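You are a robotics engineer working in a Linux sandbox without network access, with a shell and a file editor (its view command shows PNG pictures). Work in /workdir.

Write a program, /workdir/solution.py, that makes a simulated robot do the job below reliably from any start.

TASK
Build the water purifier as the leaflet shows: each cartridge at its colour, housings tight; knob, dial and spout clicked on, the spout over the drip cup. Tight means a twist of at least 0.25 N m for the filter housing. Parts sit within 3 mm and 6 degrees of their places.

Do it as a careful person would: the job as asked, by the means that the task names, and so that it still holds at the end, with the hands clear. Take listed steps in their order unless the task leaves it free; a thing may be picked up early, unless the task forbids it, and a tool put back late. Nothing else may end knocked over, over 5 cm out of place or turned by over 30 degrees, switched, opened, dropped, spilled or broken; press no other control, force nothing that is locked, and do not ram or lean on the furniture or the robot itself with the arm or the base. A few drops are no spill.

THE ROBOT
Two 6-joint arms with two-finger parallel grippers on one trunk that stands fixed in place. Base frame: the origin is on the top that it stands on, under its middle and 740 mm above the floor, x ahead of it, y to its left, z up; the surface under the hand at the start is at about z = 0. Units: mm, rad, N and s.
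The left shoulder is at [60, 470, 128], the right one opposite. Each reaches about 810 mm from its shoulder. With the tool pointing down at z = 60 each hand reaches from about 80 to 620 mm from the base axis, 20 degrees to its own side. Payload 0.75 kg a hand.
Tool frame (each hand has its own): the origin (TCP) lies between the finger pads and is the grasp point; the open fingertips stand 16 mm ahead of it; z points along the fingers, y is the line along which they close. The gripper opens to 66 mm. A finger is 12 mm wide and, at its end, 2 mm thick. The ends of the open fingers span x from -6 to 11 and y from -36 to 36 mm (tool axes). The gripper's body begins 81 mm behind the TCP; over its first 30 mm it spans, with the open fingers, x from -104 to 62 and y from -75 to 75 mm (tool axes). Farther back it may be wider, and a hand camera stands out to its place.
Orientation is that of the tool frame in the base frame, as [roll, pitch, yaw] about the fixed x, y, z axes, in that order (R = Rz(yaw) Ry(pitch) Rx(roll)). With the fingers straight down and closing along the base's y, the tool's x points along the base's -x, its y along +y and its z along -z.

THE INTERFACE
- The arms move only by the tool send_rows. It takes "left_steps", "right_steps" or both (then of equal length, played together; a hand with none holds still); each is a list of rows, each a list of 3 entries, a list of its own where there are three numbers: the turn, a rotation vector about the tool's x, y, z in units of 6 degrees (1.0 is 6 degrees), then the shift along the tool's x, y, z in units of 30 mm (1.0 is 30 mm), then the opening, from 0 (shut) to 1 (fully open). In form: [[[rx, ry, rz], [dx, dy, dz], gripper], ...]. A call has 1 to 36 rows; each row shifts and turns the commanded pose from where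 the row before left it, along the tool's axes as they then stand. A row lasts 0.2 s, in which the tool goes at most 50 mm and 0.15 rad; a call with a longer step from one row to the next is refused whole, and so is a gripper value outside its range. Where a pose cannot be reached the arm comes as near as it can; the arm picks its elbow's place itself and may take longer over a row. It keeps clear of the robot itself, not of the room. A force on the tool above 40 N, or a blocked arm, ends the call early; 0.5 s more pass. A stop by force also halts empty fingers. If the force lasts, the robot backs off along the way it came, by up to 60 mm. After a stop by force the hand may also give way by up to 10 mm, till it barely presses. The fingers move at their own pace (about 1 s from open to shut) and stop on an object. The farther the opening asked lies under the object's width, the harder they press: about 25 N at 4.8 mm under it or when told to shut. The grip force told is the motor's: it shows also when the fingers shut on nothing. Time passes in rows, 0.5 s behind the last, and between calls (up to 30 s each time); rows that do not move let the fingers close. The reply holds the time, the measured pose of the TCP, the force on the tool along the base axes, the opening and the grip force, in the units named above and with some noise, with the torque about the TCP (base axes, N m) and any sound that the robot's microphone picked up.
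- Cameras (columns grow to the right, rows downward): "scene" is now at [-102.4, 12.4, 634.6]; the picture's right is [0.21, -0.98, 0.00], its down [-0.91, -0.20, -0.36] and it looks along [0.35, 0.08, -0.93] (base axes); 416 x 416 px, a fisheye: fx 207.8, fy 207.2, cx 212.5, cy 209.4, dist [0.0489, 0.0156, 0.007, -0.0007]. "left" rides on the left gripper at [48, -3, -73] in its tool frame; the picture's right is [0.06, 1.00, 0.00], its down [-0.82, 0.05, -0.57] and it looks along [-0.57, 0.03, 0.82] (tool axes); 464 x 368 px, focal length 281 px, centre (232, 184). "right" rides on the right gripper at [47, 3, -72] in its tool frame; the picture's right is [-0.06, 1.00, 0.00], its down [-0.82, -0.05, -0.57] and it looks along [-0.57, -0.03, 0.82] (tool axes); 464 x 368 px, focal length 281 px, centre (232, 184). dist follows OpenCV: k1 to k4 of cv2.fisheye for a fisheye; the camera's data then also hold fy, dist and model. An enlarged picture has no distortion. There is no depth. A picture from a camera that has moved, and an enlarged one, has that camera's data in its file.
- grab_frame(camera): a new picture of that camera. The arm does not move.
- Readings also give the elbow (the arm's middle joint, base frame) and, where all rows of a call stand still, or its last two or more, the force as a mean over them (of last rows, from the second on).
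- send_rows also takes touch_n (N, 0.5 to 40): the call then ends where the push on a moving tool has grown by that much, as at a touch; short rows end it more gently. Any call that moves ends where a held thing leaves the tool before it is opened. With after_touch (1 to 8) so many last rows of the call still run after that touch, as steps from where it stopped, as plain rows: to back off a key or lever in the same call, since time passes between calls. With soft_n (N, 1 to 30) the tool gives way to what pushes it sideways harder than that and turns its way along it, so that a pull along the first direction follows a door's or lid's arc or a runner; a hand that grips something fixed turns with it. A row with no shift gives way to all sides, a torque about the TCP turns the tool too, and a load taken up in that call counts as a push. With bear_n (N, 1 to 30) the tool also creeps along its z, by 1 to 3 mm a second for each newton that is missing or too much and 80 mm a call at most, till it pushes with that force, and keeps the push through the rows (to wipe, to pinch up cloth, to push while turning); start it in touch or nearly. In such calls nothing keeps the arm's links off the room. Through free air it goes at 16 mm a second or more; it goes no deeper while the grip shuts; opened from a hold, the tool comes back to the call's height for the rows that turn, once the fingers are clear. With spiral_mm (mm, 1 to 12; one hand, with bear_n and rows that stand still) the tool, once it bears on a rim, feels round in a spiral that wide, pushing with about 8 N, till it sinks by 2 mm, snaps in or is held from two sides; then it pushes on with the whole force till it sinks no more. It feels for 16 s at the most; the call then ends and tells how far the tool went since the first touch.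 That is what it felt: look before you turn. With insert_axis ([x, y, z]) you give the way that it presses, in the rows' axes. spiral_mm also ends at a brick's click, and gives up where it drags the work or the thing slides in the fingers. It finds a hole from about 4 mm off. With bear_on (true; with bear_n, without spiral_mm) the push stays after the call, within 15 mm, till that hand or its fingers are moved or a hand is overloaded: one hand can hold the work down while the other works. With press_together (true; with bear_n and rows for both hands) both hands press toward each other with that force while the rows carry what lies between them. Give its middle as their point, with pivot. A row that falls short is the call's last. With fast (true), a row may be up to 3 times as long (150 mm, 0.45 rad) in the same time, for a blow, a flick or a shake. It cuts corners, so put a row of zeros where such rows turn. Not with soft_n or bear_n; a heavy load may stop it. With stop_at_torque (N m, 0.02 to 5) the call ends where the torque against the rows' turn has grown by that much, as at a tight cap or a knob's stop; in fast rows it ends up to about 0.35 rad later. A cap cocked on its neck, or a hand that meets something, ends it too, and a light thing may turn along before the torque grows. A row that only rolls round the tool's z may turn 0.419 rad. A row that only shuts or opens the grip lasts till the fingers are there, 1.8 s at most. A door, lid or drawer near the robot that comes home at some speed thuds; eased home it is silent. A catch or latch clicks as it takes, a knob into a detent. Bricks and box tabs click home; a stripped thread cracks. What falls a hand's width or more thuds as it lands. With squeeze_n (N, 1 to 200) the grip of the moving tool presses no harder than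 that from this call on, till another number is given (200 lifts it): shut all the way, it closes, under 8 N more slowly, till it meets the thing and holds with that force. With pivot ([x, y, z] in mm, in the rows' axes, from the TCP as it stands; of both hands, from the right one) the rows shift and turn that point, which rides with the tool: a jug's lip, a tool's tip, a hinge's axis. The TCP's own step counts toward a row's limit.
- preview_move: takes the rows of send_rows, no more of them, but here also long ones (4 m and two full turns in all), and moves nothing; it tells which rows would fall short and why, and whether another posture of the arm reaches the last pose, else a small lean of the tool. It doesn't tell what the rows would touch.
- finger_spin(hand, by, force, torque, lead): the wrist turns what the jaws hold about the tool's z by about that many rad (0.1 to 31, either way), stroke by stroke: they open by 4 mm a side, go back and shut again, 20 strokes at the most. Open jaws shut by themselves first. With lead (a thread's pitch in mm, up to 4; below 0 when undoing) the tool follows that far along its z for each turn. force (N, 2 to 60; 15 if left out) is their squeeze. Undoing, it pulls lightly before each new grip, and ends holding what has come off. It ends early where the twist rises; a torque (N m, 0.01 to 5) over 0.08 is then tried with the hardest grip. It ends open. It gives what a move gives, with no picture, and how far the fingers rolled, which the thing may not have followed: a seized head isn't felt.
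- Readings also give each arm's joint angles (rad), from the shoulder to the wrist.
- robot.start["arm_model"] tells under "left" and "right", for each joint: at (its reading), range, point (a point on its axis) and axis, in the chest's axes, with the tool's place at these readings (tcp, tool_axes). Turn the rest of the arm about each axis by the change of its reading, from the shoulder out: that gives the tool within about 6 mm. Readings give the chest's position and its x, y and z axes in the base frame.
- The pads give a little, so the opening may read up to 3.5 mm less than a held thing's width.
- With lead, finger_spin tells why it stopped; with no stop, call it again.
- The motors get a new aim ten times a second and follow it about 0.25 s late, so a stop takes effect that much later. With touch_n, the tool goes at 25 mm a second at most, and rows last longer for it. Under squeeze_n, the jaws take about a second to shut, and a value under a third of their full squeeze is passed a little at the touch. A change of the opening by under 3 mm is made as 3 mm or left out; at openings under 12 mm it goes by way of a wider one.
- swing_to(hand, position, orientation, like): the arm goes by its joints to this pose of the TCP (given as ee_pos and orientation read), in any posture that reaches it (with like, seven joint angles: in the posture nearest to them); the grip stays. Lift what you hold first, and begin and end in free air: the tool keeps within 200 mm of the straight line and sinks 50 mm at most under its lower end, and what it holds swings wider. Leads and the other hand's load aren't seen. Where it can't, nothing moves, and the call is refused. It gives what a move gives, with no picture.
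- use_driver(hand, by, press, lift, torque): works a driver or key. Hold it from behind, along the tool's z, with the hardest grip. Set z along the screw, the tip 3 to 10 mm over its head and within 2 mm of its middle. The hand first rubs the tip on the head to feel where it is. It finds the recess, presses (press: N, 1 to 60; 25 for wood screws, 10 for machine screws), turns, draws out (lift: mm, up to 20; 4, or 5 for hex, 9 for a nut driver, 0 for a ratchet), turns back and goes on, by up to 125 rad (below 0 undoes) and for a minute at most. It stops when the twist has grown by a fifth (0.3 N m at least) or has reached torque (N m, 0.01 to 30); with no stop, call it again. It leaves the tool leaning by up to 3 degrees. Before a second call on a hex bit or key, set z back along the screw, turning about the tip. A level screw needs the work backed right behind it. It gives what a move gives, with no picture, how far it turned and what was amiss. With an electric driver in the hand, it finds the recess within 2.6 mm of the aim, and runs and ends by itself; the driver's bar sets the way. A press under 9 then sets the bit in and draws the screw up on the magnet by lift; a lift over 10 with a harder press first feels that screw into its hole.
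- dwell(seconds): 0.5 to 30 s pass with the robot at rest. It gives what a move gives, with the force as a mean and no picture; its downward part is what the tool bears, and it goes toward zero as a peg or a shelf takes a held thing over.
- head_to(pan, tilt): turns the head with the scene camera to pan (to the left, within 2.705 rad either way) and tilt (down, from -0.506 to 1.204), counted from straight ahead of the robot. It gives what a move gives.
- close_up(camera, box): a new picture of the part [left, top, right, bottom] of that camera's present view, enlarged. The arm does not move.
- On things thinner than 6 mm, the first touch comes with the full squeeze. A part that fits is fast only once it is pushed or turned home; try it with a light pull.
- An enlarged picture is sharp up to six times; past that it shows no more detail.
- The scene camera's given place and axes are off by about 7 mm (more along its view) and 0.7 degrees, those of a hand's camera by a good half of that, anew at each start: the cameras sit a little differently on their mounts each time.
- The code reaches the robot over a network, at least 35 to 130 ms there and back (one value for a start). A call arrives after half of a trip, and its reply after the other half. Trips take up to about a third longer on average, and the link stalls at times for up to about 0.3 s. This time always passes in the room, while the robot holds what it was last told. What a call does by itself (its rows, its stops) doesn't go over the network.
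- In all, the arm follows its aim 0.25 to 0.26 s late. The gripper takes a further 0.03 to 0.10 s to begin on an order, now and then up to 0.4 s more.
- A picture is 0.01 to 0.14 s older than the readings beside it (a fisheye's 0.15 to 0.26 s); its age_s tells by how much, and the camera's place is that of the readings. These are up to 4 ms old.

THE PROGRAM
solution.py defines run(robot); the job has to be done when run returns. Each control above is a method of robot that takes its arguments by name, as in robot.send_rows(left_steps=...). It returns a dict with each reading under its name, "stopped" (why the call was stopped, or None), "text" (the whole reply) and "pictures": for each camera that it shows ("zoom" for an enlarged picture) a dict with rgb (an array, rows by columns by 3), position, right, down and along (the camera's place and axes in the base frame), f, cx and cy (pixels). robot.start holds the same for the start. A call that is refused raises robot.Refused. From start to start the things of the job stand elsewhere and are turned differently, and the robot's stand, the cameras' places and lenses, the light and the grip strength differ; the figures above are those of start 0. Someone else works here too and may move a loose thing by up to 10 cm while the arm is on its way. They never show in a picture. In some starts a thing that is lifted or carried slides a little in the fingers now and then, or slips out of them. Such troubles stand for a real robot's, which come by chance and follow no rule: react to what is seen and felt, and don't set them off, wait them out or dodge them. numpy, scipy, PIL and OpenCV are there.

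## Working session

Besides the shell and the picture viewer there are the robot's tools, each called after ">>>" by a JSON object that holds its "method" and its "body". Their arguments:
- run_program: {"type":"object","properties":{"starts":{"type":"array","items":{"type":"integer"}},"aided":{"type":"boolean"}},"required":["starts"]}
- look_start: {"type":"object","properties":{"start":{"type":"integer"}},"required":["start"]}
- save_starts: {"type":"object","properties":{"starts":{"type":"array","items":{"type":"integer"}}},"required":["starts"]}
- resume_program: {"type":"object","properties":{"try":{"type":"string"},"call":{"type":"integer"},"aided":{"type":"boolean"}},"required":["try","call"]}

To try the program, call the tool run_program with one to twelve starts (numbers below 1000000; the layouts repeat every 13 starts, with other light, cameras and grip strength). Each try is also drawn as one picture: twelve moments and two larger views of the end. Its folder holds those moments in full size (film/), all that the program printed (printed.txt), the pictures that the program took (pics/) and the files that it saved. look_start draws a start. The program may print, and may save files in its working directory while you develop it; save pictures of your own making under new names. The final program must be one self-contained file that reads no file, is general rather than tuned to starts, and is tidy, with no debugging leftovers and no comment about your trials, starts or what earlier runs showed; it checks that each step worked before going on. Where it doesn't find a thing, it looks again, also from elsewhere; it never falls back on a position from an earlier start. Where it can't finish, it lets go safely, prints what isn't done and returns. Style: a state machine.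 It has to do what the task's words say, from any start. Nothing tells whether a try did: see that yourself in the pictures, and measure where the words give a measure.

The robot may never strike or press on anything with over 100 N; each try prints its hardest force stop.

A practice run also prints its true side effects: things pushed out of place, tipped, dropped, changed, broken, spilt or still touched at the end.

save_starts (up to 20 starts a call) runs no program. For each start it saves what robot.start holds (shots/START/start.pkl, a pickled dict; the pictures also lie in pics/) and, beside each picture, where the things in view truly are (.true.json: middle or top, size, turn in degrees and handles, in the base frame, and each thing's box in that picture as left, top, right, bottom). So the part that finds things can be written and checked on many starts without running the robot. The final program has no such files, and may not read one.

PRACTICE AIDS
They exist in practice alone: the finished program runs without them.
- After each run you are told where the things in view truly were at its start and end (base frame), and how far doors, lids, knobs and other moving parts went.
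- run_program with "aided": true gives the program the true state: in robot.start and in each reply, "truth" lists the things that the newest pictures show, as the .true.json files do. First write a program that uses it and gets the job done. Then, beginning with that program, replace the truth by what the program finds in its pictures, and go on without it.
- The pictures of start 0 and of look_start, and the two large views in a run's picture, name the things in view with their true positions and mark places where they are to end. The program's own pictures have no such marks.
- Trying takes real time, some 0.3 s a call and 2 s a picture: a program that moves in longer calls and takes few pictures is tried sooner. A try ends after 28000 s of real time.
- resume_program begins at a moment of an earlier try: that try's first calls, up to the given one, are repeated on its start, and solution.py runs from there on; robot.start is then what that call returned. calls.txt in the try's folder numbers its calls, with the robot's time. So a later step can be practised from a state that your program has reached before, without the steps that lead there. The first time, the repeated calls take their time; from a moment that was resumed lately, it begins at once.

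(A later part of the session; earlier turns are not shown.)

```bash
cd /workdir/dev; cat src/50_planning.py; cat src/30_vision.py
```

```text
# ---------------------------------------------------------------- planning

BACK_OFF = 60.0  # along the fingers, before a grasp and after a release
HOVER = 10.0  # under a part that waits over its place
LIFT = 25.0  # off the table
HOOK_TILTS = 13 * DEG, 7 * DEG  # of a ring, as it is dipped over its head and as it is let go
CRAMPED = 4.0  # what a stance loses if the hand barely clears what is around


def clearance(points, solids, limit=26.0):
    """The least distance of each set of points (..., n, 3) from the solids, up to the limit."""
    flat = points.reshape(-1, 3)
    least = np.full(len(flat), float(limit))
    x, y, z = np.ascontiguousarray(flat.T, np.float32)
    for solid in solids:
        reach = np.abs(solid.pose[:3, :3]) @ np.r_[solid.half[:1], solid.half[-2:]] + limit
        low, high = np.float32([solid.pose[:3, 3] - reach, solid.pose[:3, 3] + reach])
        near = np.flatnonzero((z < high[2]) & (x > low[0]) & (x < high[0]) & (y > low[1]) & (y < high[1]))
        if len(near):
            least[near] = np.minimum(least[near], solid.distance(flat[near]))
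    return least.reshape(points.shape[:-1]).min(-1)


def surface_points(shape, around=10):
    """Points over the outside of a shape's cylinders."""
    points = []
    for solid in shape.solids:
        radius, half = solid.half
        rings = grid(np.arange(around) * 2 * np.pi / around, np.linspace(-half, half, 2 + int(half / 10)))
        points.append(carry(solid.pose, np.c_[radius * np.cos(rings[:, 0]), radius * np.sin(rings[:, 0]), rings[:, 1]]))
    return np.concatenate(points)


def spread_over(poses, points):
    return points @ np.swapaxes(poses[..., :3, :3], -1, -2) + poses[..., None, :3, 3]


def arm_clearance(arm, q, points, solids, limit=26.0):
    """Room of the hand's points and of the arm's links from the solids and the table."""
    elbow, wrist, tool = arm.links(q)
    hand = spread_over(tool, points)
    links = elbow[..., None, :] + np.linspace(0, 1, 8)[:, None] * (wrist - elbow)[..., None, :]
    return np.min([clearance(hand, solids, limit), hand[..., 2].min(-1), clearance(links, solids, limit + 38) - 38], 0)


def plan_path(arm, goal, points, solids, margin=35.0):
    """Corners of a way through joint space that keeps a margin, except near its own ends."""
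    start = arm.joints
    ends = np.array([start, goal])
    end_room = arm_clearance(arm, ends, points, solids, margin + 5)
    end_points = spread_over(arm.forward(ends), points[::12])
    random = np.random.default_rng(0)

    def is_free(a, b):
        q = np.linspace(a, b, 3 + int(np.abs(b - a) @ (45, 45, 30, 16, 16, 9)))
        spots = spread_over(arm.forward(q), points[::12])
        gone = np.linalg.norm(spots[:, None] - end_points, axis=-1).max(-1)
        needed = np.minimum(margin, (end_room - 3 + 0.25 * np.maximum(gone - 20, 0)).min(1))
        return np.all(arm_clearance(arm, q, points, solids, margin + 5) >= needed)

    def raised(q, up, back):
        pose = arm.forward(q)
        inward = unit((arm.shoulder - pose[:3, 3]) * (1, 1, 0))
        lifted, room = arm.solve(shifted(pose, up * UP + back * inward))
        return lifted if room > 0 and np.abs(lifted - q).max() < 1.2 else q - np.array([0, up / 520, 0, 0, 0, 0])

    if is_free(start, goal):
        return [start, goal]
    lifts = [(0, 0), (50, 0), (100, 0), (100, 50), (160, 0), (170, 70), (240, 50), (300, 100)]
    exits = [[(up, q) for up, back in lifts for q in [raised(end, up, back)] if not up or is_free(end, q)]
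             for end in ends]
    for _, a, b in sorted(((i + j, a, b) for i, a in exits[0] for j, b in exits[1]), key=lambda way: way[0]):
        if is_free(a, b):
            return [start, a, b, goal]
    trees = [[[end, q] for _, q in found] for end, found in zip(ends, exits)]
    for attempt in range(500):
        grown, other = trees[attempt % 2], trees[1 - attempt % 2]
        branch = grown[random.integers(len(grown))]
        q = branch[-1] + random.normal((0, -0.1, 0, 0, 0, 0), (0.15, 0.15, 0.2, 0.2, 0.25, 0.4))
        if arm.solve(arm.forward(q))[1] < 0 or q[4] < 0.2 or not is_free(branch[-1], q):
            continue
        grown.append(branch + [q])
        for far in sorted(other, key=lambda way: way[-1][1])[:2]:
            if is_free(q, far[-1]):
                way = grown[-1] + far[::-1]
                return way[::-1] if attempt % 2 else way
    if margin > 12:
        return plan_path(arm, goal, points, solids, margin / 2)
    raise Trouble("no free way for the arm")


def spread_for(kind, letting_go=False):
    """The opening with which the fingers come to a part or leave it."""
    return min(kind.width + (10 if kind.wall or letting_go else 20), FULL_OPENING)


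def pinches(kind, hold):
    """Tool poses in a part's own frame for one way to take it, and their leans."""
    slim = hold.past == 0
    leans = np.array([0, 8, 16, 24, 31, 37, 43, 48] + ([] if slim else [56, 65, 75, 85, 95])) * DEG
    bearings, leans, aside, rolls = grid(np.arange(hold.sides) * 2 * np.pi / hold.sides, np.r_[leans, -leans[1:]],
                                         np.unique([-kind.wall, kind.wall]), span(0.41 * bool(hold.out), 0.2)).T
    axes = turn(0, rolls) @ tool_axes(bearings, leans)
    pads = PINCH - hold.past * UP + slim * 2.75 * np.sign(leans)[:, None] * X_AXIS + aside[:, None] * Y_AXIS
    heights = hold.height + slim * 2.5 * np.abs(np.sin(leans))
    return pose_of(axes, heights[:, None] * UP + hold.out * X_AXIS - (axes @ pads[..., None])[..., 0]), np.abs(leans)


@cache
def grasps_of(kind):
    """The tool poses in a part's own frame that keep the hand clear of the part, what each costs,
    and what more it costs to push with it."""
    found, solids = [], kind.shape.solids
    for hold in kind.holds:
        grasps, leans = pinches(kind, hold)
        fits = clearance(spread_over(grasps, hand_points(kind.width)[FINGER_POINTS:]), solids) > 8
        if kind is SWAN_NECK:
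            for distance in np.arange(0, BACK_OFF, 8):
                fits &= clearance(spread_over(backed(grasps, distance), hand_points(spread_for(kind))), solids) > 6
            flat = np.abs(grasps[:, 0, 1]) < 0.01
            for opening in (kind.width, kind.width + 12):
                fits &= flat | (clearance(spread_over(grasps, hand_points(opening)), solids[2:]) > 8)
        costs = hold.cost + (3.0 if kind.wall else 0.6) * leans[fits]
        found.append((grasps[fits], costs, np.full(len(costs), hold.out / 50)))
    return [np.concatenate(column) for column in zip(*found)]


def backed(tool, distance=BACK_OFF):
    return shifted(tool, -distance * tool[..., :3, 2])


def stance_quality(arm, tools, rise, opening, solids, shut=None):
    """How well the arm can stand at tool poses, come to them along the fingers, shut them so far
    and rise from them: at most 2, and minus infinity if it cannot."""
    if len(tools) > 400:
        return np.concatenate([stance_quality(arm, some, rise, opening, solids, shut)
                               for some in np.array_split(tools, len(tools) // 300 + 1)])
    ways = np.stack([tools, backed(tools), shifted(tools, rise * UP), backed(tools, BACK_OFF / 2),
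                     shifted(tools, rise / 2 * UP)], 1)
    q, room = arm.solve(ways)
    room = room.min(1)
    able = (room > 0) & (np.ptp(q, axis=1).max(1) < 1.0)
    if shut is not None:
        able &= clearance(spread_over(tools, hand_points(shut)[:TIP_POINTS]), solids) > 0
    quality = np.full(len(tools), -np.inf)
    if able.any():
        points = hand_points(opening)
        tips = spread_over(shifted(tools[able], 6 * UP), points[:TIP_POINTS])
        tips = np.minimum(clearance(tips, solids), tips[..., 2].min(-1))
        rest = arm_clearance(arm, q[able], points[TIP_POINTS:], solids).min(1)
        twist = np.abs(q[able, 0, 3]) * 0.15 + np.abs(q[able, 0, 5]) * 0.05 + np.abs(tools[able, 2, 1])
        least = np.minimum(tips + 1, rest)
        cramped = np.select([least > 5, least > -1], [0, CRAMPED + 0.3 * (5 - least)], np.inf)
        quality[able] = np.minimum(room[able] / 0.3, 1) ** 0.5 + np.minimum(rest / 25, 1) - twist - cramped
    return quality


def hooked(grasps, tilt):
    """Grasps of a ring, turned about its held wall so that its free side dips."""
    wall = (grasps @ np.r_[PINCH, 1])[..., :3] * (1, 1, 0)
    axes = rotation(np.cross(unit(wall), UP) * tilt)
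    return pose_of(axes, wall - (axes @ wall[..., None])[..., 0]) @ grasps


# ------------------------------------------------------------------ vision

def look_up(image, pixels):
    """Bilinear samples of an image at pixel positions of any shape."""
    flat = (pixels.reshape(-1, 2) - 0.5).astype(np.float32)
    padded = np.resize(flat, (-(-len(flat) // 1024), 1024, 2)) if len(flat) else np.zeros((1, 1, 2), np.float32)
    values = cv2.remap(image, padded, None, cv2.INTER_LINEAR, borderMode=cv2.BORDER_CONSTANT)
    return values.reshape((-1,) + image.shape[2:])[:len(flat)].reshape(pixels.shape[:-1] + image.shape[2:])


def blurred(image, sigma):
    return cv2.GaussianBlur(image, (0, 0), sigma)


class View:
    """A pinhole picture, the pose of its camera and a mask of the pixels that show the room."""

    def __init__(self, rgb, f, centre, pose, free=None):
        self.rgb = np.asarray(rgb, np.float32)
        self.f, self.centre, self.pose = f, np.array(centre, float), pose
        self.free = np.ones(self.rgb.shape[:2], np.float32) if free is None else free
        self.free[:3], self.free[-3:], self.free[:, :3], self.free[:, -3:] = 0, 0, 0, 0
        self.cache = {}

    @property
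    def eye(self):
        return self.pose[:3, 3]

    def project(self, points):
        c = (points - self.eye) @ self.pose[:3, :3]
        depth = np.maximum(c[..., 2], 1.0)
        return self.centre + self.f * c[..., :2] / depth[..., None], depth

    def rays(self, pixels):
        flat = (pixels - self.centre) / self.f
        return np.concatenate([flat, np.ones_like(flat[..., :1])], -1) @ self.pose[:3, :3].T

    def shows(self, points):
        return look_up(self.free, self.project(points)[0]) > 0.99

    def cover(self, points, margin):
        """Masks the outline of the points out."""
        pixels = np.clip(self.project(points)[0], -2e4, 2e4)
        hull = cv2.convexHull(pixels.astype(np.int32))
        cv2.fillConvexPoly(self.free, hull, 0)
        cv2.polylines(self.free, [hull], True, 0, 2 * int(margin) + 1)
        self.cache = {}

    def slopes(self, sigma):
        """Per pixel: the colour gradient's energy, its doubled direction (two values),
        the brightness gradient (two values), the brightness, and the energy of mere grain."""
        soft = blurred(self.rgb, sigma)
        gx, gy = (cv2.Sobel(soft, -1, 1 - i, i, scale=1 / 8) for i in (0, 1))
        xx, yy, xy = (gx * gx).mean(2), (gy * gy).mean(2), (gx * gy).mean(2)
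        grain = 5 * np.percentile((xx + yy)[self.free > 0][::7], 35) + (0.35 / sigma) ** 2
        return (np.dstack([xx + yy, xx - yy, 2 * xy]) * self.free[..., None],
                np.dstack([gx.mean(2), gy.mean(2), soft.mean(2)]), grain)

    def fine_slopes(self):
        if "fine" not in self.cache:
            self.cache["fine"] = self.slopes(1.0)
        return self.cache["fine"]

    def directions(self, sigma):
        """Per pixel, whatever the contrast: the edge's doubled and its signed direction."""
        if sigma not in self.cache:
            energy, bright, grain = self.slopes(sigma)
            scale = energy[..., :1] + np.float32(grain)
            self.cache[sigma] = np.dstack([energy[..., 1:] / scale,
                                           bright[..., :2] / np.sqrt(scale) * self.free[..., None]])
        return self.cache[sigma]


def in_picture(view, poses, edges):
    """Pixels, depths and unit normals (out of the dark side) of a shape's edges at one or more poses."""
    relative = inverse(view.pose) @ poses
    axes = np.swapaxes(relative[..., :3, :3], -1, -2).astype(np.float32)
    points = edges[:, :3].astype(np.float32) @ axes + relative[..., None, :3, 3].astype(np.float32)
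    depth = np.maximum(points[..., 2:], 1.0)
    flat = points[..., :2] / depth
    along, out = (edges[:, i:i + 3].astype(np.float32) @ axes for i in (3, 6))
    along, out = along[..., :2] - flat * along[..., 2:], out[..., :2] - flat * out[..., 2:]
    normal = unit(np.stack([along[..., 1], -along[..., 0]], -1))
    normal *= np.where((normal * out).sum(-1, keepdims=True) < 0, -1, 1)
    return view.centre + view.f * flat, depth[..., 0], normal


def doubled(normal):
    return np.stack([normal[..., 0] ** 2 - normal[..., 1] ** 2, 2 * normal[..., 0] * normal[..., 1]], -1)


def agreement(view, shape, poses, sigma, count):
    """How well the picture's edges run along the shape's, for many poses at once (at most 1)."""
    poses = poses.copy()
    eyes = np.einsum("nji,nj->ni", poses[:, :3, :3], view.eye - poses[:, :3, 3])
    if shape.round:
        poses[:, :3, :3] = poses[:, :3, :3] @ turn(2, np.arctan2(eyes[:, 1], eyes[:, 0]))
        eyes = np.stack([np.hypot(eyes[:, 0], eyes[:, 1]), 0 * eyes[:, 0], eyes[:, 2]], 1)
    keys = np.round(unit(eyes) * 5).astype(int) @ (1, 16, 256)
    scores = np.zeros(len(poses))
    for key in np.unique(keys):
        members = np.flatnonzero(keys == key)
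        edges = shape.edges(eyes[members].mean(0))
        edges = edges[edges[:, 10] != DARK_LINE]
        shares = np.cumsum(edges[:, 9]) / edges[:, 9].sum()
        edges = edges[np.searchsorted(shares, (np.arange(count) + 0.5) / count)]
        for some in np.array_split(members, 1 + len(members) * count // 50000):
            pixels, _, normal = in_picture(view, poses[some], edges)
            found = look_up(view.directions(sigma), pixels)
            score = (found[..., :2] * doubled(normal)).sum(-1)
            wrong_way = (edges[:, 10] == DARK_INSIDE) & ((found[..., 2:] * normal).sum(-1) < 0)
            scores[some] = np.where(wrong_way, 0, np.maximum(score, -0.2)).mean(1)
    return scores


def best_poses(view, shape, poses, sigma, wanted, apart):
    """The few poses out of many that agree best with the picture, each unlike the better ones."""
    if len(poses) > 3000:
        rough = agreement(view, shape, poses, sigma, 20)
        poses = poses[np.argsort(-rough)[:max(3000, len(poses) // 25)]]
    if not len(poses):
        return []
    poses = poses[np.argsort(-agreement(view, shape, poses, sigma, 100))]
    marks = poses[:, :3, 3:] + poses[:, :3, :3] @ np.diag([0.0 if shape.round else 60.0, 0.0, 60.0])
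    chosen, left = [], np.ones(len(poses), bool)
    while left.any() and len(chosen) < wanted:
        i = np.argmax(left)
        chosen.append(pose_of(Rotation.from_matrix(poses[i, :3, :3]).as_matrix(), poses[i, :3, 3]))
        left &= np.linalg.norm(marks - marks[i], axis=1).max(1) > apart
    return chosen


@dataclass
class Fit:
    """A shape's pose, the shares of its visible edges and of its outline that were found there,
    the share of its edges that is visible, and the information matrix of a step from that pose."""
    pose: np.ndarray
    found: float = 0.0
    outline: float = 0.0
    visible: float = 0.0
    information: np.ndarray = field(default_factory=lambda: np.zeros((6, 6)))


def edge_candidates(view, edges, pixels, normal, reach):
    """For each edge point: the offsets (px) along its normal of the best few edges, and their strengths."""
    energy, bright, grain = view.fine_slopes()
    step = 0.5 if reach < 8 else 1.0
    offsets = span(reach + 1, step)
    line = pixels[:, None] + offsets[:, None] * normal[:, None]
    found, shade = look_up(energy, line), look_up(bright, line)
    aligned = (found[..., 1:] * doubled(normal)[:, None]).sum(-1)
    height = np.sqrt(np.maximum(found[..., 0] + aligned, 0) / 2)
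    strength = np.maximum(aligned, 0) / (found[..., 0] + grain)
    rising = (shade[..., :2] * normal[:, None]).sum(-1) > 0
    strength[(edges[:, 10:] == DARK_INSIDE) & ~rising] = 0
    thin = edges[:, 10] == DARK_LINE
    height[thin] = -shade[thin, :, 2]
    k = int(2 / step)
    dip = np.roll(shade[thin, :, 2], k, 1) + np.roll(shade[thin, :, 2], -k, 1) - 2 * shade[thin, :, 2]
    strength[thin] = np.maximum(dip, 0) ** 2 / (dip ** 2 + 16 * grain)
    before, here, after = height[:, :-2], height[:, 1:-1], height[:, 2:]
    places = offsets[1:-1] + step * 0.5 * (after - before) / np.maximum(2 * here - before - after, 1e-6)
    strength = (strength[:, 1:-1] * ((here > before) & (here >= after))) ** 2
    contrast = np.where(thin[:, None], 1.0, here) * (strength > 0)
    strength *= (contrast / np.maximum(contrast.max(1, keepdims=True), 1e-6)) ** 0.3
    best = np.argsort(-strength, 1)[:, :5]
    strength = np.take_along_axis(strength, best, 1)
    return np.take_along_axis(places, best, 1) * (strength > 0), strength


def fit_shape(views, shape, pose, spread, reach, blockers=(), expected=None, axes=np.eye(3)):
    """Moves a shape till its edges lie on those of the pictures.

    spread: how far it may turn (three angles) and shift (three lengths) from the expected pose,
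    about and along the given axes. reach: how far off its edges may be at first, in mm."""
    expected = pose if expected is None else expected
    both = np.kron(np.eye(2), axes)
    prior = both @ np.diag(1 / np.square(spread)) @ both.T
    result = Fit(pose)
    for reach in [reach * 0.55 ** i for i in range(int(np.log(max(reach, 0.6) / 0.6) / 0.6) + 1)] + [0.0]:
        measured, total = [], 0.0
        for view in views:
            edges = shape.edges(carry(inverse(pose), view.eye))
            total += edges[:, 9].sum()
            edges = edges[view.shows(carry(pose, edges[:, :3]))]
            for solid in blockers:
                edges = edges[~solid.hides(carry(pose, edges[:, :3]), view.eye, 1.5)]
            if len(edges) < 6:
                continue
            pixels, depth, normal = in_picture(view, pose, edges)
            scale = view.f / np.median(depth)
            width = np.clip(reach * scale / 2, max(0.8, 0.15 * scale), 25)
            places, strength = edge_candidates(view, edges, pixels, normal, 2.5 * width)
            measured.append((view, edges, pixels, normal, places, strength, width, np.hypot(1.0, 0.2 * scale)))
        if not measured:
            return Fit(pose)
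        for _ in range(4):
            information, pull, found, visible = np.zeros((6, 6)), np.zeros(6), np.zeros(2), np.full(2, 1e-9)
            for view, edges, pixels, normal, places, strength, width, noise in measured:
                points = carry(pose, edges[:, :3])
                now, depth = view.project(points)
                misses = places - ((now - pixels) * normal).sum(1, keepdims=True)
                belief = strength * np.exp(-0.5 * (misses / width) ** 2)
                sure = belief.sum(1) / (belief.sum(1) + 0.15)
                miss = (belief * misses).sum(1) / (belief.sum(1) + 1e-9)
                lean = -((now - view.centre) * normal).sum(1, keepdims=True)
                slope = np.hstack([normal * view.f, lean]) / depth[:, None] @ view.pose[:3, :3].T
                jacobian = np.hstack([np.cross(points - pose[:3, 3], slope), slope])
                weighted = jacobian.T * (edges[:, 9] * sure / max(noise, width / 2) ** 2)
                information += weighted @ jacobian
                pull += weighted @ miss
                weights = np.array([edges[:, 9], edges[:, 9] == 1])
                found += weights @ np.minimum(belief.max(1) / 0.5, 1)
                visible += weights.sum(1)
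            pose = nudged(pose, np.linalg.solve(information + prior, pull + prior @ step_between(pose, expected)))
        result = Fit(pose, *(found / visible), visible[0] / total, information)
    return result


def seek_shape(views, shape, poses, spread, blockers=(), axes=np.eye(3), likely=()):
    """The fit of a shape near one of many poses; near a likely one unless its outline lies clearly better elsewhere."""
    fits = [fit_shape(views, shape, guess, spread, 2.5, blockers, axes=axes)
            for guess in [*likely, *best_poses(views[0], shape, poses, 1.0, 10, 2.5)]]
    say('   seek', ' '.join('%.2f' % fit.outline for fit in fits))  #dev
    return fits[np.argmax([0.8 * fit.outline + 0.2 * fit.found + 0.1 * (i < len(likely)) for i, fit in enumerate(fits)])]
```

```bash
cd /workdir/dev; cat src/20_shapes.py; cat off.py ed.py
```

```text
# ------------------------------------------------------------------ shapes
# A shape tells the edges that an eye sees of it, as rows of
# (x, y, z, direction along the edge, direction out of the edge's dark side, weight, kind).

ANY_EDGE, DARK_INSIDE, DARK_LINE = 0, 1, 2


def edge_rows(points, along, out=0.0, weight=1.0, kind=ANY_EDGE):
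    rows = np.zeros((len(points), 11))
    rows[:, :3], rows[:, 3:6], rows[:, 6:9], rows[:, 9], rows[:, 10] = points, along, out, weight, kind
    return rows


def line_edge(start, end, pitch, **looks):
    along = np.subtract(end, start)
    count = max(2, int(np.linalg.norm(along) / pitch))
    share = (np.arange(count)[:, None] + 0.5) / count
    return edge_rows(np.add(start, share * along), unit(along), **looks)


def sides(half):
    """Of a rectangle's sides: the outward and the lengthwise direction, the distance and the half length."""
    return [(sign * out, along, reach, length) for sign in (-1, 1)
            for out, along, reach, length in ((X_AXIS, Y_AXIS, *half), (Y_AXIS, X_AXIS, *half[::-1]))]


class Lathe:
    """A turned shape. Its profile (radius, height, how plainly that corner shows) runs
    outward along the bottom, up the outside and inward over the top. Its colour is
    sampled on a cylinder within it (radius, lowest and highest point)."""
    round = True

    def __init__(self, profile, kind=ANY_EDGE, pitch=2.5, within=(0, 0, 0)):
        self.profile = np.array(profile, float)
        self.kind, self.pitch = kind, pitch
        corners = self.profile[:, :2]
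        self.radius, self.height = corners.max(0)
        self.centre, self.size = UP * self.height / 2, np.hypot(2 * self.radius, self.height)
        run = np.roll(corners, -1, 0) - corners
        self.normals = unit(np.stack([run[:, 1], -run[:, 0]], 1))
        self.solids = self.blinds = [cylinder(self.radius, 0, self.height)]
        bore = corners[:, 0].min()
        if bore > self.height / 2:
            wall = carry(pose_of(place=self.centre), turn(2, np.arange(13) * 30 * DEG)[..., 0] * (bore + self.radius) / 2)
            self.blinds = [rod(a, b, np.hypot(self.radius - bore, self.height) / 2.4) for a, b in zip(wall, wall[1:])]
        angles = np.arange(34) * 2.4
        self.samples = np.c_[within[0] * np.cos(angles), within[0] * np.sin(angles), np.linspace(*within[1:], 34)]
        section = np.zeros((int(self.height * 8) + 16, int(self.radius * 8) + 16), np.uint8)
        cv2.fillPoly(section, [np.round(corners * 8 + (0, 8)).astype(np.int32)], 1)
        self.section = cv2.erode(section, np.ones((5, 5), np.uint8))

    def hidden(self, points, eye):
        steps = np.geomspace(0.7, 2 * self.radius + self.height, 28)[:, None, None]
        p = points + steps * unit(eye - points)
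        row = np.clip(p[..., 2] * 8 + 8.5, 0, self.section.shape[0] - 1).astype(int)
        column = np.clip(np.hypot(p[..., 0], p[..., 1]) * 8 + 0.5, 0, self.section.shape[1] - 1).astype(int)
        return self.section[row, column].any(0)

    def edges(self, eye):
        rows = []
        away, bearing = np.hypot(eye[0], eye[1]), np.arctan2(eye[1], eye[0])
        for i, (r, z, plain) in enumerate(self.profile):
            before, after = self.normals[i - 1], self.normals[i]
            if r > 0 and plain >= 0:
                a = np.linspace(0, 2 * np.pi, max(12, int(2 * np.pi * r / self.pitch)), endpoint=False)
                out = np.stack([np.cos(a), np.sin(a), 0 * a], 1)
                sight = np.stack([out @ eye - r, np.full(len(a), eye[2] - z)], 1)
                faces = (sight @ before > 0).astype(int) + (sight @ after > 0)
                convex = before[0] * after[1] - before[1] * after[0] > 0
                outline = (faces == 1) & convex
                weight = np.where(outline, 1.0, plain * (faces == 2))
                outer = outline & (r >= self.radius - 2)
                circle = edge_rows(r * out + z * UP, np.cross(UP, out), out, weight, self.kind * outer)
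                rows.append(circle[weight > 0])
            r2, z2 = self.profile[(i + 1) % len(self.profile), :2]
            if after[0] > 0.9 and z2 - z > self.pitch:
                reach = (r - after[1] * (eye[2] - z) / after[0]) / max(away, 1e-6)
                for side in (-1, 1) if abs(reach) < 1 else ():
                    a = bearing + side * np.arccos(reach)
                    out = np.array([np.cos(a), np.sin(a), 0])
                    rows.append(line_edge(r * out + z * UP, r2 * out + z2 * UP, self.pitch, out=out,
                                          kind=self.kind * (r >= self.radius - 2)))
        rows = np.concatenate(rows)
        return rows[~self.hidden(rows[:, :3], eye)]


class ClearLathe(Lathe):
    """A clear turned shape on an opaque nut. The edges of the nut and of the hollow show through it."""

    def __init__(self, profile, hollow, nut, within):
        super().__init__(profile, within=within)
        self.hollow, self.nut = hollow, nut
        self.solids, self.blinds = self.solids + nut.solids, nut.blinds
        self.radius = nut.radius

    def edges(self, eye):
        nut, rows = self.nut.edges(eye), super().edges(eye)
        if np.linalg.norm(eye) < 500:  # from farther off the wall's two edges run into one
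            nut[:, 9] *= 0.6
            rows = np.concatenate([rows, self.hollow.edges(eye)])
        return np.concatenate([rows[~self.nut.hidden(rows[:, :3], eye)], nut])


DECK = 26.0
HEAD = Lathe([(0, 0, 0), (22.6, 0, 0), (23.5, 14.7, 0), (7.3, 14.7, 0), (7.3, 27.8, 0.2), (5.3, 30, 0.3), (0, 30, 0)],
             DARK_INSIDE)
POST = Lathe([(0, 0, 0), (9, 0, 0), (9, 2, 0), (4, 2, 0), (4, 11.8, 0.2), (0, 11.8, 0)], DARK_INSIDE, 1.5)
STUB = Lathe([(0, 0, 0), (8.7, 0, 0), (8.7, 10.3, 0.2), (6, 10.3, 0), (6, 25, 0.2), (0, 25, 0)], DARK_INSIDE, 1.5)
SEAT = Lathe([(27.7, 0, -1), (30, 0, -1), (30, 5, 0.3), (28, 5, 0.3)], pitch=5)


class PurifierBase:
    """The base: x runs along it toward the spout, y toward the heads, and z = 0 is the table."""
    round = False
    half = (162.0, 75.0)
    heads = [np.array([x, 35.0, DECK]) for x in (-115.0, -31.0, 53.0)]
    labels = [np.array([x, -8.0, DECK]) for x in (-115.0, -31.0, 53.0)]
    dial_post = np.array([-115.0, -43.0, DECK])
    knob_post = np.array([49.0, -43.0, DECK])
    stub = np.array([127.0, 35.0, DECK])
    seat = np.array([122.0, -34.0, DECK])

    def __init__(self):
        self.features = [(HEAD, at) for at in self.heads] + [
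            (POST, self.dial_post), (POST, self.knob_post), (STUB, self.stub), (SEAT, self.seat)]
        self.bosses = [cylinder(23.4, DECK, DECK + 15, at[:2]) for at in self.heads]
        self.bosses += [cylinder(7.3, DECK, DECK + 30, at[:2]) for at in self.heads]
        self.bosses += [cylinder(8, DECK, DECK + 25, self.stub[:2])]
        self.bosses += [cylinder(4.5, DECK, DECK + 12, at[:2]) for at in (self.dial_post, self.knob_post)]
        self.solids = [box((-162, -75, 0), (162, 75, DECK)), cylinder(30, 0, DECK + 5, self.seat[:2])] + self.bosses

    def edges(self, eye):
        rows = []
        for i, middle in enumerate(self.labels):
            half, kind = ((32.3, 7.35), DARK_LINE) if i == 0 else ((32.8, 7.85), DARK_INSIDE)
            for out, along, reach, length in sides(half):
                at = middle + out * reach
                rows.append(line_edge(at - along * (length - 1.5), at + along * (length - 1.5), 2.5,
                                      out=out, kind=kind))
        for out, along, reach, length in sides((160.7, 74.4)):
            if eye @ out < reach - 5:
                at = out * reach + UP * (DECK - 1.8)
                rows.append(line_edge(at - along * (length - 10), at + along * (length - 10), 7,
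                                      out=-out, weight=0.3, kind=DARK_INSIDE))
        rows = np.concatenate(rows)
        for boss in self.bosses:
            rows = rows[~boss.hides(rows[:, :3], eye, 1.0)]
        rows = [rows]
        for shape, at in self.features:
            rows.append(shape.edges(eye - at))
            rows[-1][:, :3] += at
        return np.concatenate(rows)


class Slab:
    """A square-edged block that lies on z = 0."""
    round = False

    def __init__(self, half_length, half_width, height, pitch=2.5):
        self.half, self.height, self.pitch = (half_length, half_width), height, pitch
        self.solids = [box((-half_length, -half_width, 0), (half_length, half_width, height))]
        self.centre, self.radius = UP * height / 2, half_width
        self.samples = grid(np.linspace(4 - half_length, half_length - 4, 9),
                            np.linspace(4 - half_width, half_width - 4, 4), [height])

    def edges(self, eye):
        rows = []
        for out, along, reach, length in sides(self.half):
            ends = [out * reach + sign * along * length for sign in (-1, 1)]
            facing = eye @ out > reach
            rows.append(line_edge(*(ends + UP * self.height), self.pitch, weight=0.5 if facing else 1.0))
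            if facing:
                rows.append(line_edge(*ends, self.pitch, weight=0.5))
        return np.concatenate(rows)


class SwanNeck:
    """The spout: a socket about z, and a tube that rises from it, arches along x and points down again."""
    round = False

    def __init__(self, socket, tube, top, reach, bends, mouth):
        self.socket, self.tube, self.reach = socket, tube, reach
        self.radius, self.height = reach / 2 + socket.radius, top + tube
        self.centre, self.size = np.array([reach / 2, 0, top / 2]), np.hypot(2 * self.radius, self.height)
        arc = np.linspace(0, np.pi / 2, 9)
        corner = np.stack([1 - np.cos(arc), 0 * arc, np.sin(arc) - 1], 1)
        line = np.vstack([(0, 0, socket.height), corner * bends[0] + (0, 0, top),
                          corner[::-1] * (-bends[1], 0, bends[1]) + (reach, 0, top), (reach, 0, mouth)])
        run = np.r_[0, np.cumsum(np.linalg.norm(np.diff(line, axis=0), axis=1))]
        self.middle = np.stack([np.interp(np.linspace(0, run[-1], 90), run, c) for c in line.T], 1)
        self.samples = np.vstack([socket.samples[::4], self.middle[::3]])
        self.solids = self.blinds = socket.solids + [
            rod(line[a], line[b], tube + 1) for a, b in ((0, 1), (1, 5), (5, 9), (9, 10), (10, 14), (14, 18), (18, 19))]

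    def edges(self, eye):
        along = unit(np.gradient(self.middle, axis=0))
        out = np.cross(along, unit(eye - self.middle))
        plain = np.linalg.norm(out, axis=1) > 0.3
        rows = [edge_rows(self.middle + side * self.tube * unit(out), along)[plain] for side in (-1, 1)]
        rows = np.concatenate(rows + [self.socket.edges(eye)])
        sight = unit(eye - rows[:, :3])[:, None]
        gap = self.middle - rows[:, None, :3]
        ahead = (gap * sight).sum(-1)
        behind_tube = (ahead > 2) & ((gap ** 2).sum(-1) - ahead ** 2 < (self.tube - 0.6) ** 2)
        return rows[~behind_tube.any(1)]


class About:
    """A shape whose frame is shifted to another of its points."""
    round = False

    def __init__(self, shape, point):
        self.shape, self.point = shape, point

    def edges(self, eye):
        rows = self.shape.edges(eye + self.point)
        rows[:, :3] -= self.point
        return rows


class Fingers:
    """Both fingers at an opening, in the tool's frame."""
    round = False
    tip_near, tip_far = np.array([8.4, 0.25, 16.0]), np.array([-2.05, 0.2, 16.0])
    outer_near, inner_far = np.array([13.4, 12.5, -10.0]), np.array([-15.2, 3.9, -20.0])

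    def __init__(self, opening):
        self.opening = opening

    def corners(self, points, side):
        return (np.array(points, float) + Y_AXIS * self.opening / 2) * (1, side, 1)

    def edges(self, eye):
        rows = []
        for side in (-1, 1):
            a, b, c, d = self.corners([self.outer_near, self.tip_near, self.tip_far, self.inner_far], side)
            inward = -side * Y_AXIS
            rows += [line_edge(a, b + 0.1 * (a - b), 1.0, out=X_AXIS, kind=DARK_INSIDE),
                     line_edge(b + 0.1 * (c - b), c + 0.1 * (b - c), 0.7, out=inward, kind=DARK_INSIDE),
                     line_edge(c + 0.05 * (d - c), d, 1.3, out=inward, kind=DARK_INSIDE)]
        return np.concatenate(rows)

    def hulls(self):
        root = [(24, 2, -42), (24, 23, -42), (-24, 2, -42), (-24, 23, -42), (26, 3, -52), (26, 24, -52),
                (-26, 3, -52), (-26, 24, -52)]
        tip = [self.tip_near, self.tip_far, self.tip_near + 1.5 * Y_AXIS, self.outer_near, self.inner_far]
        carrier = [(27 * np.cos(a), y, 27 * np.sin(a) - 50) for a in np.arange(-1, 5) * 35 * DEG for y in (11, 50)]
        slide = grid((-22, 22), (3, 52), (-52, -78))
        return [self.corners(points, side) for points in (root + tip, carrier, slide) for side in (-1, 1)]


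RING = Lathe([(24.8, 0, 0), (28.7, 0, 0), (29.5, 0.8, 0), (29.5, 4.2, 0), (28.7, 5, 0), (24.8, 5, 0), (24, 4.2, 0),
              (24, 0.8, 0)], DARK_INSIDE, within=(26.8, 2.5, 2.5))
CARTRIDGE = Lathe([(7.6, 0, 0.5), (19.3, 0, 0), (19.9, 1, 0), (19.8, 94.7, 0.7), (7.6, 94.7, 1)], within=(15, 4, 91))
NUT = Lathe([(23.9, 0, 0.5), (29.3, 0, 0.5), (29.3, 14, 0.5), (23.9, 14, 1)])
HOLLOW = Lathe([(0, 14, -1), (23.7, 14, -1), (23.7, 105.6, 0.7), (21.4, 108, 0), (0, 108, -1)])
HOUSING = ClearLathe([(0, 14, -1), (27, 14, -1), (27, 107, 0), (26.2, 110, 0), (24, 112.2, 0), (21, 113, 0),
                      (0, 113, -1)], HOLLOW, NUT, within=(20, 35, 104))
DIAL = Lathe([(0, 0, 0), (19.7, 0, 0), (19.7, 12.4, 0.3), (18.5, 14, 0.3), (0, 14, 0)], pitch=2, within=(16, 4, 12))
KNOB = Lathe([(0, 0, 0), (14.6, 0, 0), (14.6, 18.3, 0.3), (13.5, 20, 0.3), (0, 20, 0)], pitch=1.7, within=(11, 4, 17))
CUP = Lathe([(0, 0, 0), (26, 0, 0), (27, 1, 0), (27, 22, 1), (24.1, 22, 1), (24.1, 17, 0.3), (20.9, 17, 0.5),
             (20.9, 5, 0.3), (0, 5, 0)], within=(21, 3, 14))
GRILLE = Lathe([(0, 0, 0), (22, 0, 0), (23.5, 1.5, 0), (23.5, 9, 0.7), (0, 9, 0)], within=(20.5, 7, 9))
COLLAR = Lathe([(9.5, 0, 0), (18, 0, 0), (18, 8, 0.5), (16, 10, 0.5), (9.5, 10, 1)], pitch=1.7, within=(13.5, 8, 10))
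SOCKET = Lathe([(0, 0, 0), (11, 0, 0), (11, 29, 0.5), (10.4, 30.2, 0.5), (5, 30.2, -1), (0, 30.2, 0)], pitch=2,
               within=(7, 4, 27))
SPOUT = SwanNeck(SOCKET, tube=4.85, top=120.0, reach=68.0, bends=(37.0, 21.0), mouth=74.0)
RING_BOARD = Slab(125, 30.5, 7, pitch=5)
PEG_BLOCK = Slab(32, 28, 10)
SPOUT_ON_PEG = pose_of(turn(1, 3.5 * DEG), (-13.5, 0, 12))
SPOUT_LOOSE = pose_of(turn(1, 5 * DEG), (-1.5, 0, -0.8))  # how it sags when it is let go on its stub
PEG_TOP = 37.0
RIBS = 14.0  # the height at which the rings lie on their board
RING_BOARD.solids.append(box((-125, -16, 0), (125, 16, RIBS - 1)))
BASE = PurifierBase()


# ------------------------------------------------------------------- parts

@dataclass(frozen=True)
class Hold:
    """A way to take a part."""
    height: float      # over its foot, where the pads meet its axis
    past: float = 0.0  # how far the fingertips reach beyond that point
    cost: float = 0.0
    sides: int = 1     # from how many sides, evenly spread
    out: float = 0.0   # how far that point lies off the axis, which makes for a poor push


@dataclass(frozen=True, eq=False)
class Kind:
    """A kind of part: how it is held and how it goes on."""
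    shape: object
    width: float  # between the fingers
    holds: tuple
    rest: float   # height of its foot over the deck when it is home
    entry: float  # how far above that it first meets what it goes on
    drop: float = 0.0  # how far over its rest it is let go
    wall: float = 0.0  # radius at which it is taken by its wall
    straddle: float = 0.0  # the opening at which the fingertips press it home if it has wedged
    clicks: bool = False
    long: bool = False  # whether the hand that holds it sees too little of it


SEAL = Kind(RING, 5.5, (Hold(1.2),), rest=0, entry=16, drop=14, wall=27, straddle=52)
FILTER = Kind(CARTRIDGE, 40, (Hold(80, 8), Hold(60, 8, 0.3)), rest=16, entry=14)
BOWL = Kind(HOUSING, 54, (Hold(95, 8), Hold(65, 8, 0.3)), rest=5, entry=106, drop=10, long=True)
MONTH_DIAL = Kind(DIAL, 39.5, (Hold(3),), rest=3, entry=9, clicks=True)
FLOW_KNOB = Kind(KNOB, 29.5, (Hold(6),), rest=3, entry=9, clicks=True)
DRIP_CUP = Kind(CUP, 54, (Hold(9),), rest=0, entry=5)
DRIP_GRILLE = Kind(GRILLE, 47, (Hold(4.5),), rest=16, entry=6, drop=2, straddle=36)
SPOUT_COLLAR = Kind(COLLAR, 36, (Hold(2),), rest=0, entry=25)
SWAN_NECK = Kind(SPOUT, 10, (Hold(88, 13, 0, 2), Hold(52, 11, 0.4, 24), Hold(52, 5, 0.8, 24),
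                             Hold(120, 13, 0.2, 2, out=38)), rest=10.3, entry=15, clicks=True, long=True)

# Colours, as the ranges of lightness and of blueness against the table.
WHITE = (0.33, 2.0), (-0.25, 0.12)
PALE = (0.1, 2.0), (-0.2, 0.1)
GREY = (-0.9, -0.1), (-0.08, 0.12)
BLACK = (-4.0, -0.55), (-0.8, 0.25)
BLUE = (-0.8, 0.5), (0.6, 3.0)
CLEAR = (-0.45, 0.25), (0.05, 0.45)
ORANGE = (-0.8, 0.5), (-4.0, -1.25)
WOOD = (-0.9, 0.3), (-1.25, -0.45)
CHROME = (-1.5, 2.0), (-0.45, -0.025)
MIRROR = (-1.5, 2.0), (-0.45, 0.1)  # chrome over the white base


@dataclass(eq=False)
class Part:
    name: str
    kind: Kind
    colour: tuple
    seat: np.ndarray         # where it belongs, in the frame of the purifier's base
    pose: np.ndarray = None  # where it is, if that is known
    home: bool = False       # whether it is on its seat
    done: bool = False       # whether it is also fast there
    losses: tuple = ()       # the poses from which it has gone missing since it was last lifted
    tried: tuple = ()        # the tool's poses at the grasps that have failed since then
    turned: float = 0.0      # how far it has been screwed on
    tries: int = 0

    @property
    def solids(self):
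        return [solid.placed(self.pose) for solid in self.kind.shape.solids]

    def is_like(self, other):
        return (self.kind, self.colour) == (other.kind, other.colour)

    def lose(self, pose):
        self.losses, self.pose, self.home = (*self.losses, pose), None, False

    def swap(self, twin):
        """Lets a part just like this one take its role."""
        self.pose, twin.pose = twin.pose, self.pose
        self.losses, twin.losses = twin.losses, self.losses
        self.tried, twin.tried = twin.tried, self.tried


def leaflet_steps():
    """The parts in the leaflet's order."""
    steps = [(f"sealing ring {i + 1}", SEAL, BLACK, at) for i, at in enumerate(BASE.heads)]
    steps += [(f"{name} cartridge", FILTER, colour, at)
              for name, colour, at in zip(("sediment", "carbon", "membrane"), (WHITE, BLACK, BLUE), BASE.heads)]
    steps += [(f"filter housing {i + 1}", BOWL, CLEAR, BASE.heads[i]) for i in (1, 0, 2)]
    steps += [("month dial", MONTH_DIAL, ORANGE, BASE.dial_post), ("flow knob", FLOW_KNOB, BLUE, BASE.knob_post),
              ("drip cup", DRIP_CUP, GREY, BASE.seat), ("drip grille", DRIP_GRILLE, PALE, BASE.seat),
              ("spout collar", SPOUT_COLLAR, CHROME, BASE.stub), ("spout", SWAN_NECK, CHROME, BASE.stub)]
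    return [Part(name, kind, colour, pose_of(turn(2, -92 * DEG), at + UP * kind.rest))
            for name, kind, colour, at in steps]


"""offline replay of saved states and views: from off import *"""
import glob,os,sys,pickle
os.makedirs('/tmp/offw',exist_ok=True); os.chdir('/tmp/offw')
exec(''.join(open(f).read() for f in sorted(glob.glob('/workdir/dev/src/*.py')))+open('/workdir/dev/t_spy.py').read())
LOG=sys.stdout
class _R:
    start={}; Refused=RuntimeError
def state(path):
    return load_state(_R(),path)[0]
def saved_view(path):
    png,f,c,pose,free,truth=pickle.load(open(path,'rb')); rgb=cv2.imdecode(png,1)
    SPY[0].truth=truth
    for t in truth or []:
        if 'base' in t['name']: SPY[0].known['base']=t
    return View(rgb,f,c,pose,np.unpackbits(free)[:rgb.shape[0]*rgb.shape[1]].reshape(rgb.shape[:2]).astype(np.float32))
def after(spath,tag):
    d,n=os.path.dirname(spath),int(os.path.basename(spath)[1:5])
    return [f for f in sorted(glob.glob(d+'/w*_%s.pkl'%tag)) if int(os.path.basename(f)[1:5])>n][0]
def sub(f,a,b,n=1):
    f='/workdir/dev/src/'+[x for x in __import__('os').listdir('/workdir/dev/src') if x.startswith(str(f))][0]
    s=open(f).read(); assert a in s,(f,a); open(f,'w').write(s.replace(a,b,n))
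```

```bash
cd /workdir/dev; cat x.py | head -70; cat src/10_geometry.py | grep -n '^def \|^class \|    def '; cat build.py e8.py
```

```text
from off import *
say=lambda *a:0
for d in sorted(glob.glob('/workdir/runs/046_start*')+glob.glob('/workdir/runs/043_start*')):
    for s in sorted(glob.glob(d+'/s*_locate.pkl'))[-8:]:
        job=state(s); p=job.part
        if p.kind is not SWAN_NECK or not job.bench.entry(p,p.pose): continue
        v=saved_view(after(s,'sight')); b=job.bench
        stub=np.linalg.norm((b.base@p.seat-p.pose)[:2,3])<12
        shape,pose=(BASE,b.base) if stub else (PEG_BLOCK,b.stands[PEG_BLOCK])
        guesses=nudged(pose,grid([0],[0],span(.04,.02),span(8,1.5),span(8,1.5),[0]))
        blockers=[s_ for o in b.parts if o.pose is not None for s_ in o.solids]
        fit=seek_shape([v],shape,guesses,[.003,.003,.02,3,3,.7],blockers)
        rel=inverse(pose)@p.pose
        if stub: foot=(shifted(pose_of(turn(2,heading(rel)),p.seat[:3,3]),3*UP)@SPOUT_LOOSE)
        else: foot=pose_of(turn(2,heading(rel))@SPOUT_ON_PEG[:3,:3],SPOUT_ON_PEG[:3,3]*(np.sign(-rel[0,3]),1,1))
        exp=fit.pose@foot
        job.close_look=lambda pose:[v]
        f1=job.sight(p.pose,9,[0],.006); f2=job.sight(exp,2.5,[0],.006,expected=True)
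        print(d[-11:],os.path.basename(s)[1:5],'stub' if stub else 'peg ','rel',rel[:2,3].round(1),round(heading(rel)/DEG),'sup %.2f %.2f'%(fit.found,fit.visible),step_between(pose,fit.pose)[3:5].round(1),'| old %.2f'%f1.outline,step_between(exp,f1.pose)[2:5]/[DEG,1,1],'| new %.2f'%f2.outline,step_between(exp,f2.pose)[2:5]/[DEG,1,1],flush=True)
27:def unit(v):
31:def wrap(angle):
35:def angle_between(a, b):
39:def turn(axis, angle):
51:def rotation(vector):
55:def rotation_vector(matrix):
59:def swing(a, b):
64:def pose_of(axes=np.eye(3), place=(0, 0, 0)):
71:def inverse(pose):
76:def carry(pose, points):
81:def shifted(pose, by):
85:def nudged(pose, step):
91:def step_between(a, b):
96:def heading(pose):
100:def grid(*axes):
104:def span(half, step):
110:class Solid:
115:    def placed(self, pose):
118:    def distance(self, points):
125:    def hides(self, points, eye, margin):
145:def cylinder(radius, low, high, at=(0, 0)):
149:def box(low, high):
153:def rod(start, end, radius):
import glob,sys,re
src=''.join(open(f).read() for f in sorted(glob.glob('/workdir/dev/src/*.py')))
open('/workdir/dev/lib.py','w').write(src+'\ndef say(*a): print(*a)\ndef show(*a): pass\ndef note(*a): pass\ndef versus(*a): pass\ndef show_bench(*a): pass\n')
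if sys.argv[1:]==['final']:
    src=''.join(l for l in src.splitlines(True) if not l.rstrip().endswith('#dev'))
    open('/workdir/solution.py','w').write(src.rstrip()+'\n')
elif len(sys.argv)>1:
    open('/workdir/solution.py','w').write(src.rstrip()+'\n'+''.join('\n\n'+open(f).read() for f in sys.argv[1:]))
def run(robot):
    k=os.getcwd().split('start')[-1]
    path,n=[(l.split()[0],int(l.split()[1])) for l in open('/workdir/dev/RESUME') if '_start%s/'%k in l][0]
    job,state=load_state(robot,path)
    if not isinstance(job.stroke,Stroke): job.stroke=None
    drive(job,state,lambda job,name:name=='choose' and sum(p.done for p in job.bench.parts)>=n)
```

```bash
cd /workdir/runs; python3 - <<'E'
import glob,re,numpy as np,collections
R=collections.defaultdict(list)
for f in sorted(glob.glob('046_start*/log.txt')):
    part=None;st=None
    for l in open(f):
        if l.startswith('PLAN'): part=' '.join(l.split()[1:3]).rstrip(' 123')
        if l.startswith('--'): st=l.split()[2]
        if l.startswith('grip '):
            a=[np.array(x.split(),float) for x in re.findall(r'\[([^\]]*)\]',l)]
            if len(a)==3 and np.isfinite(a[1]).all(): R[(part.replace(' left','').replace(' right',''),st)].append((a[0],a[1],a[2]))
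for k,v in sorted(R.items()):
    s=np.array([x[0] for x in v]);n=np.array([x[1] for x in v]);b=np.array([x[2] for x in v])
    print(k,len(v),'slide rms',np.sqrt((s**2).mean(0)).round(1),'new xy',np.hypot(n[:,0],n[:,1]).mean().round(2),'tilt err',np.abs(n[:,3]-n[:,4]).mean().round(1),'| before xy',np.hypot(b[:,0],b[:,1]).mean().round(2),'tilt',np.abs(b[:,3]-b[:,4]).mean().round(1))
E
```

```text
('carbon cartridge', 'align') 10 slide rms [0.1 0.6 0.  0.9 0.4 0.9] new xy 1.49 tilt err 0.6 | before xy 1.22 tilt 0.4
('carbon cartridge', 'lift') 10 slide rms [0.2 0.5 0.  1.  0.3 1.1] new xy 3.34 tilt err 0.6 | before xy 3.26 tilt 0.3
('drip cup', 'align') 13 slide rms [0.3 0.3 0.1 1.3 0.5 1.4] new xy 1.51 tilt err 0.4 | before xy 1.77 tilt 0.4
('drip cup', 'lift') 13 slide rms [0.3 0.4 0.2 0.8 0.5 0.7] new xy 2.64 tilt err 0.5 | before xy 2.8 tilt 0.5
('drip grille', 'align') 14 slide rms [0.2 3.  0.2 1.1 0.3 2.5] new xy 1.91 tilt err 2.3 | before xy 1.98 tilt 1.3
('drip grille', 'lift') 11 slide rms [0.2 0.5 0.1 1.  0.2 0.8] new xy 2.86 tilt err 0.5 | before xy 2.69 tilt 0.5
('drip grille', 'withdraw') 3 slide rms [0.1 2.1 0.  2.6 0.2 4.4] new xy 2.17 tilt err 4.4 | before xy 2.44 tilt 3.8
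('filter housing', 'align') 36 slide rms [0.5 1.1 0.8 1.5 0.6 2. ] new xy 2.01 tilt err 0.7 | before xy 2.56 tilt 0.8
('flow knob', 'align') 14 slide rms [0.2 0.6 0.  0.7 0.7 0.5] new xy 1.4 tilt err 1.2 | before xy 1.69 tilt 1.2
('flow knob', 'lift') 12 slide rms [0.3 2.3 0.1 0.6 0.4 1.7] new xy 2.69 tilt err 1.1 | before xy 2.69 tilt 0.5
('flow knob', 'withdraw') 2 slide rms [0.3 0.4 0.1 4.8 0.7 2. ] new xy 0.43 tilt err 0.3 | before xy 3.6 tilt 0.6
('membrane cartridge', 'align') 10 slide rms [0.2 0.4 0.  0.5 0.1 0.3] new xy 1.56 tilt err 0.4 | before xy 1.4 tilt 0.4
('membrane cartridge', 'lift') 10 slide rms [0.2 0.3 0.1 0.6 0.2 0.6] new xy 2.82 tilt err 0.6 | before xy 2.73 tilt 0.6
('month dial', 'align') 14 slide rms [0.1 0.5 0.1 0.8 0.5 0.6] new xy 2.11 tilt err 0.9 | before xy 2.36 tilt 1.0
('month dial', 'lift') 12 slide rms [0.2 1.6 0.1 0.5 0.5 0.7] new xy 3.08 tilt err 1.0 | before xy 3.2 tilt 0.5
('month dial', 'withdraw') 2 slide rms [0.  1.1 0.  1.3 0.4 0.1] new xy 1.74 tilt err 0.4 | before xy 2.64 tilt 1.5
('sealing ring', 'align') 40 slide rms [0.8 3.8 0.5 0.9 0.3 0.3] new xy 1.63 tilt err 0.4 | before xy 1.93 tilt 1.5
('sealing ring', 'lift') 40 slide rms [1.6 2.4 1.2 2.1 0.7 0.5] new xy 2.33 tilt err 0.5 | before xy 2.85 tilt 1.0
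('sealing ring', 'withdraw') 1 slide rms [0.3 0.1 0.2 0.6 0.1 0.2] new xy 1.79 tilt err 0.6 | before xy 1.41 tilt 0.8
('sediment cartridge', 'align') 10 slide rms [0.2 0.9 0.1 1.1 0.2 1.4] new xy 1.64 tilt err 0.4 | before xy 1.5 tilt 0.7
('sediment cartridge', 'lift') 10 slide rms [0.2 0.9 0.1 1.4 0.2 0.9] new xy 2.98 tilt err 0.7 | before xy 2.64 tilt 0.5
('spout', 'align') 17 slide rms [0.7 2.8 1.1 2.3 0.7 2.9] new xy 2.78 tilt err 1.2 | before xy 3.12 tilt 1.7
('spout', 'withdraw') 4 slide rms [1.5 5.9 0.8 6.3 0.6 9.6] new xy 4.12 tilt err 0.6 | before xy 4.61 tilt 3.9
('spout collar', 'align') 10 slide rms [0.1 1.2 0.1 0.6 0.7 0.5] new xy 1.49 tilt err 0.4 | before xy 1.97 tilt 0.7
('spout collar', 'lift') 10 slide rms [0.2 0.7 0.1 0.7 0.7 0.5] new xy 1.99 tilt err 0.6 | before xy 2.24 tilt 0.4
```

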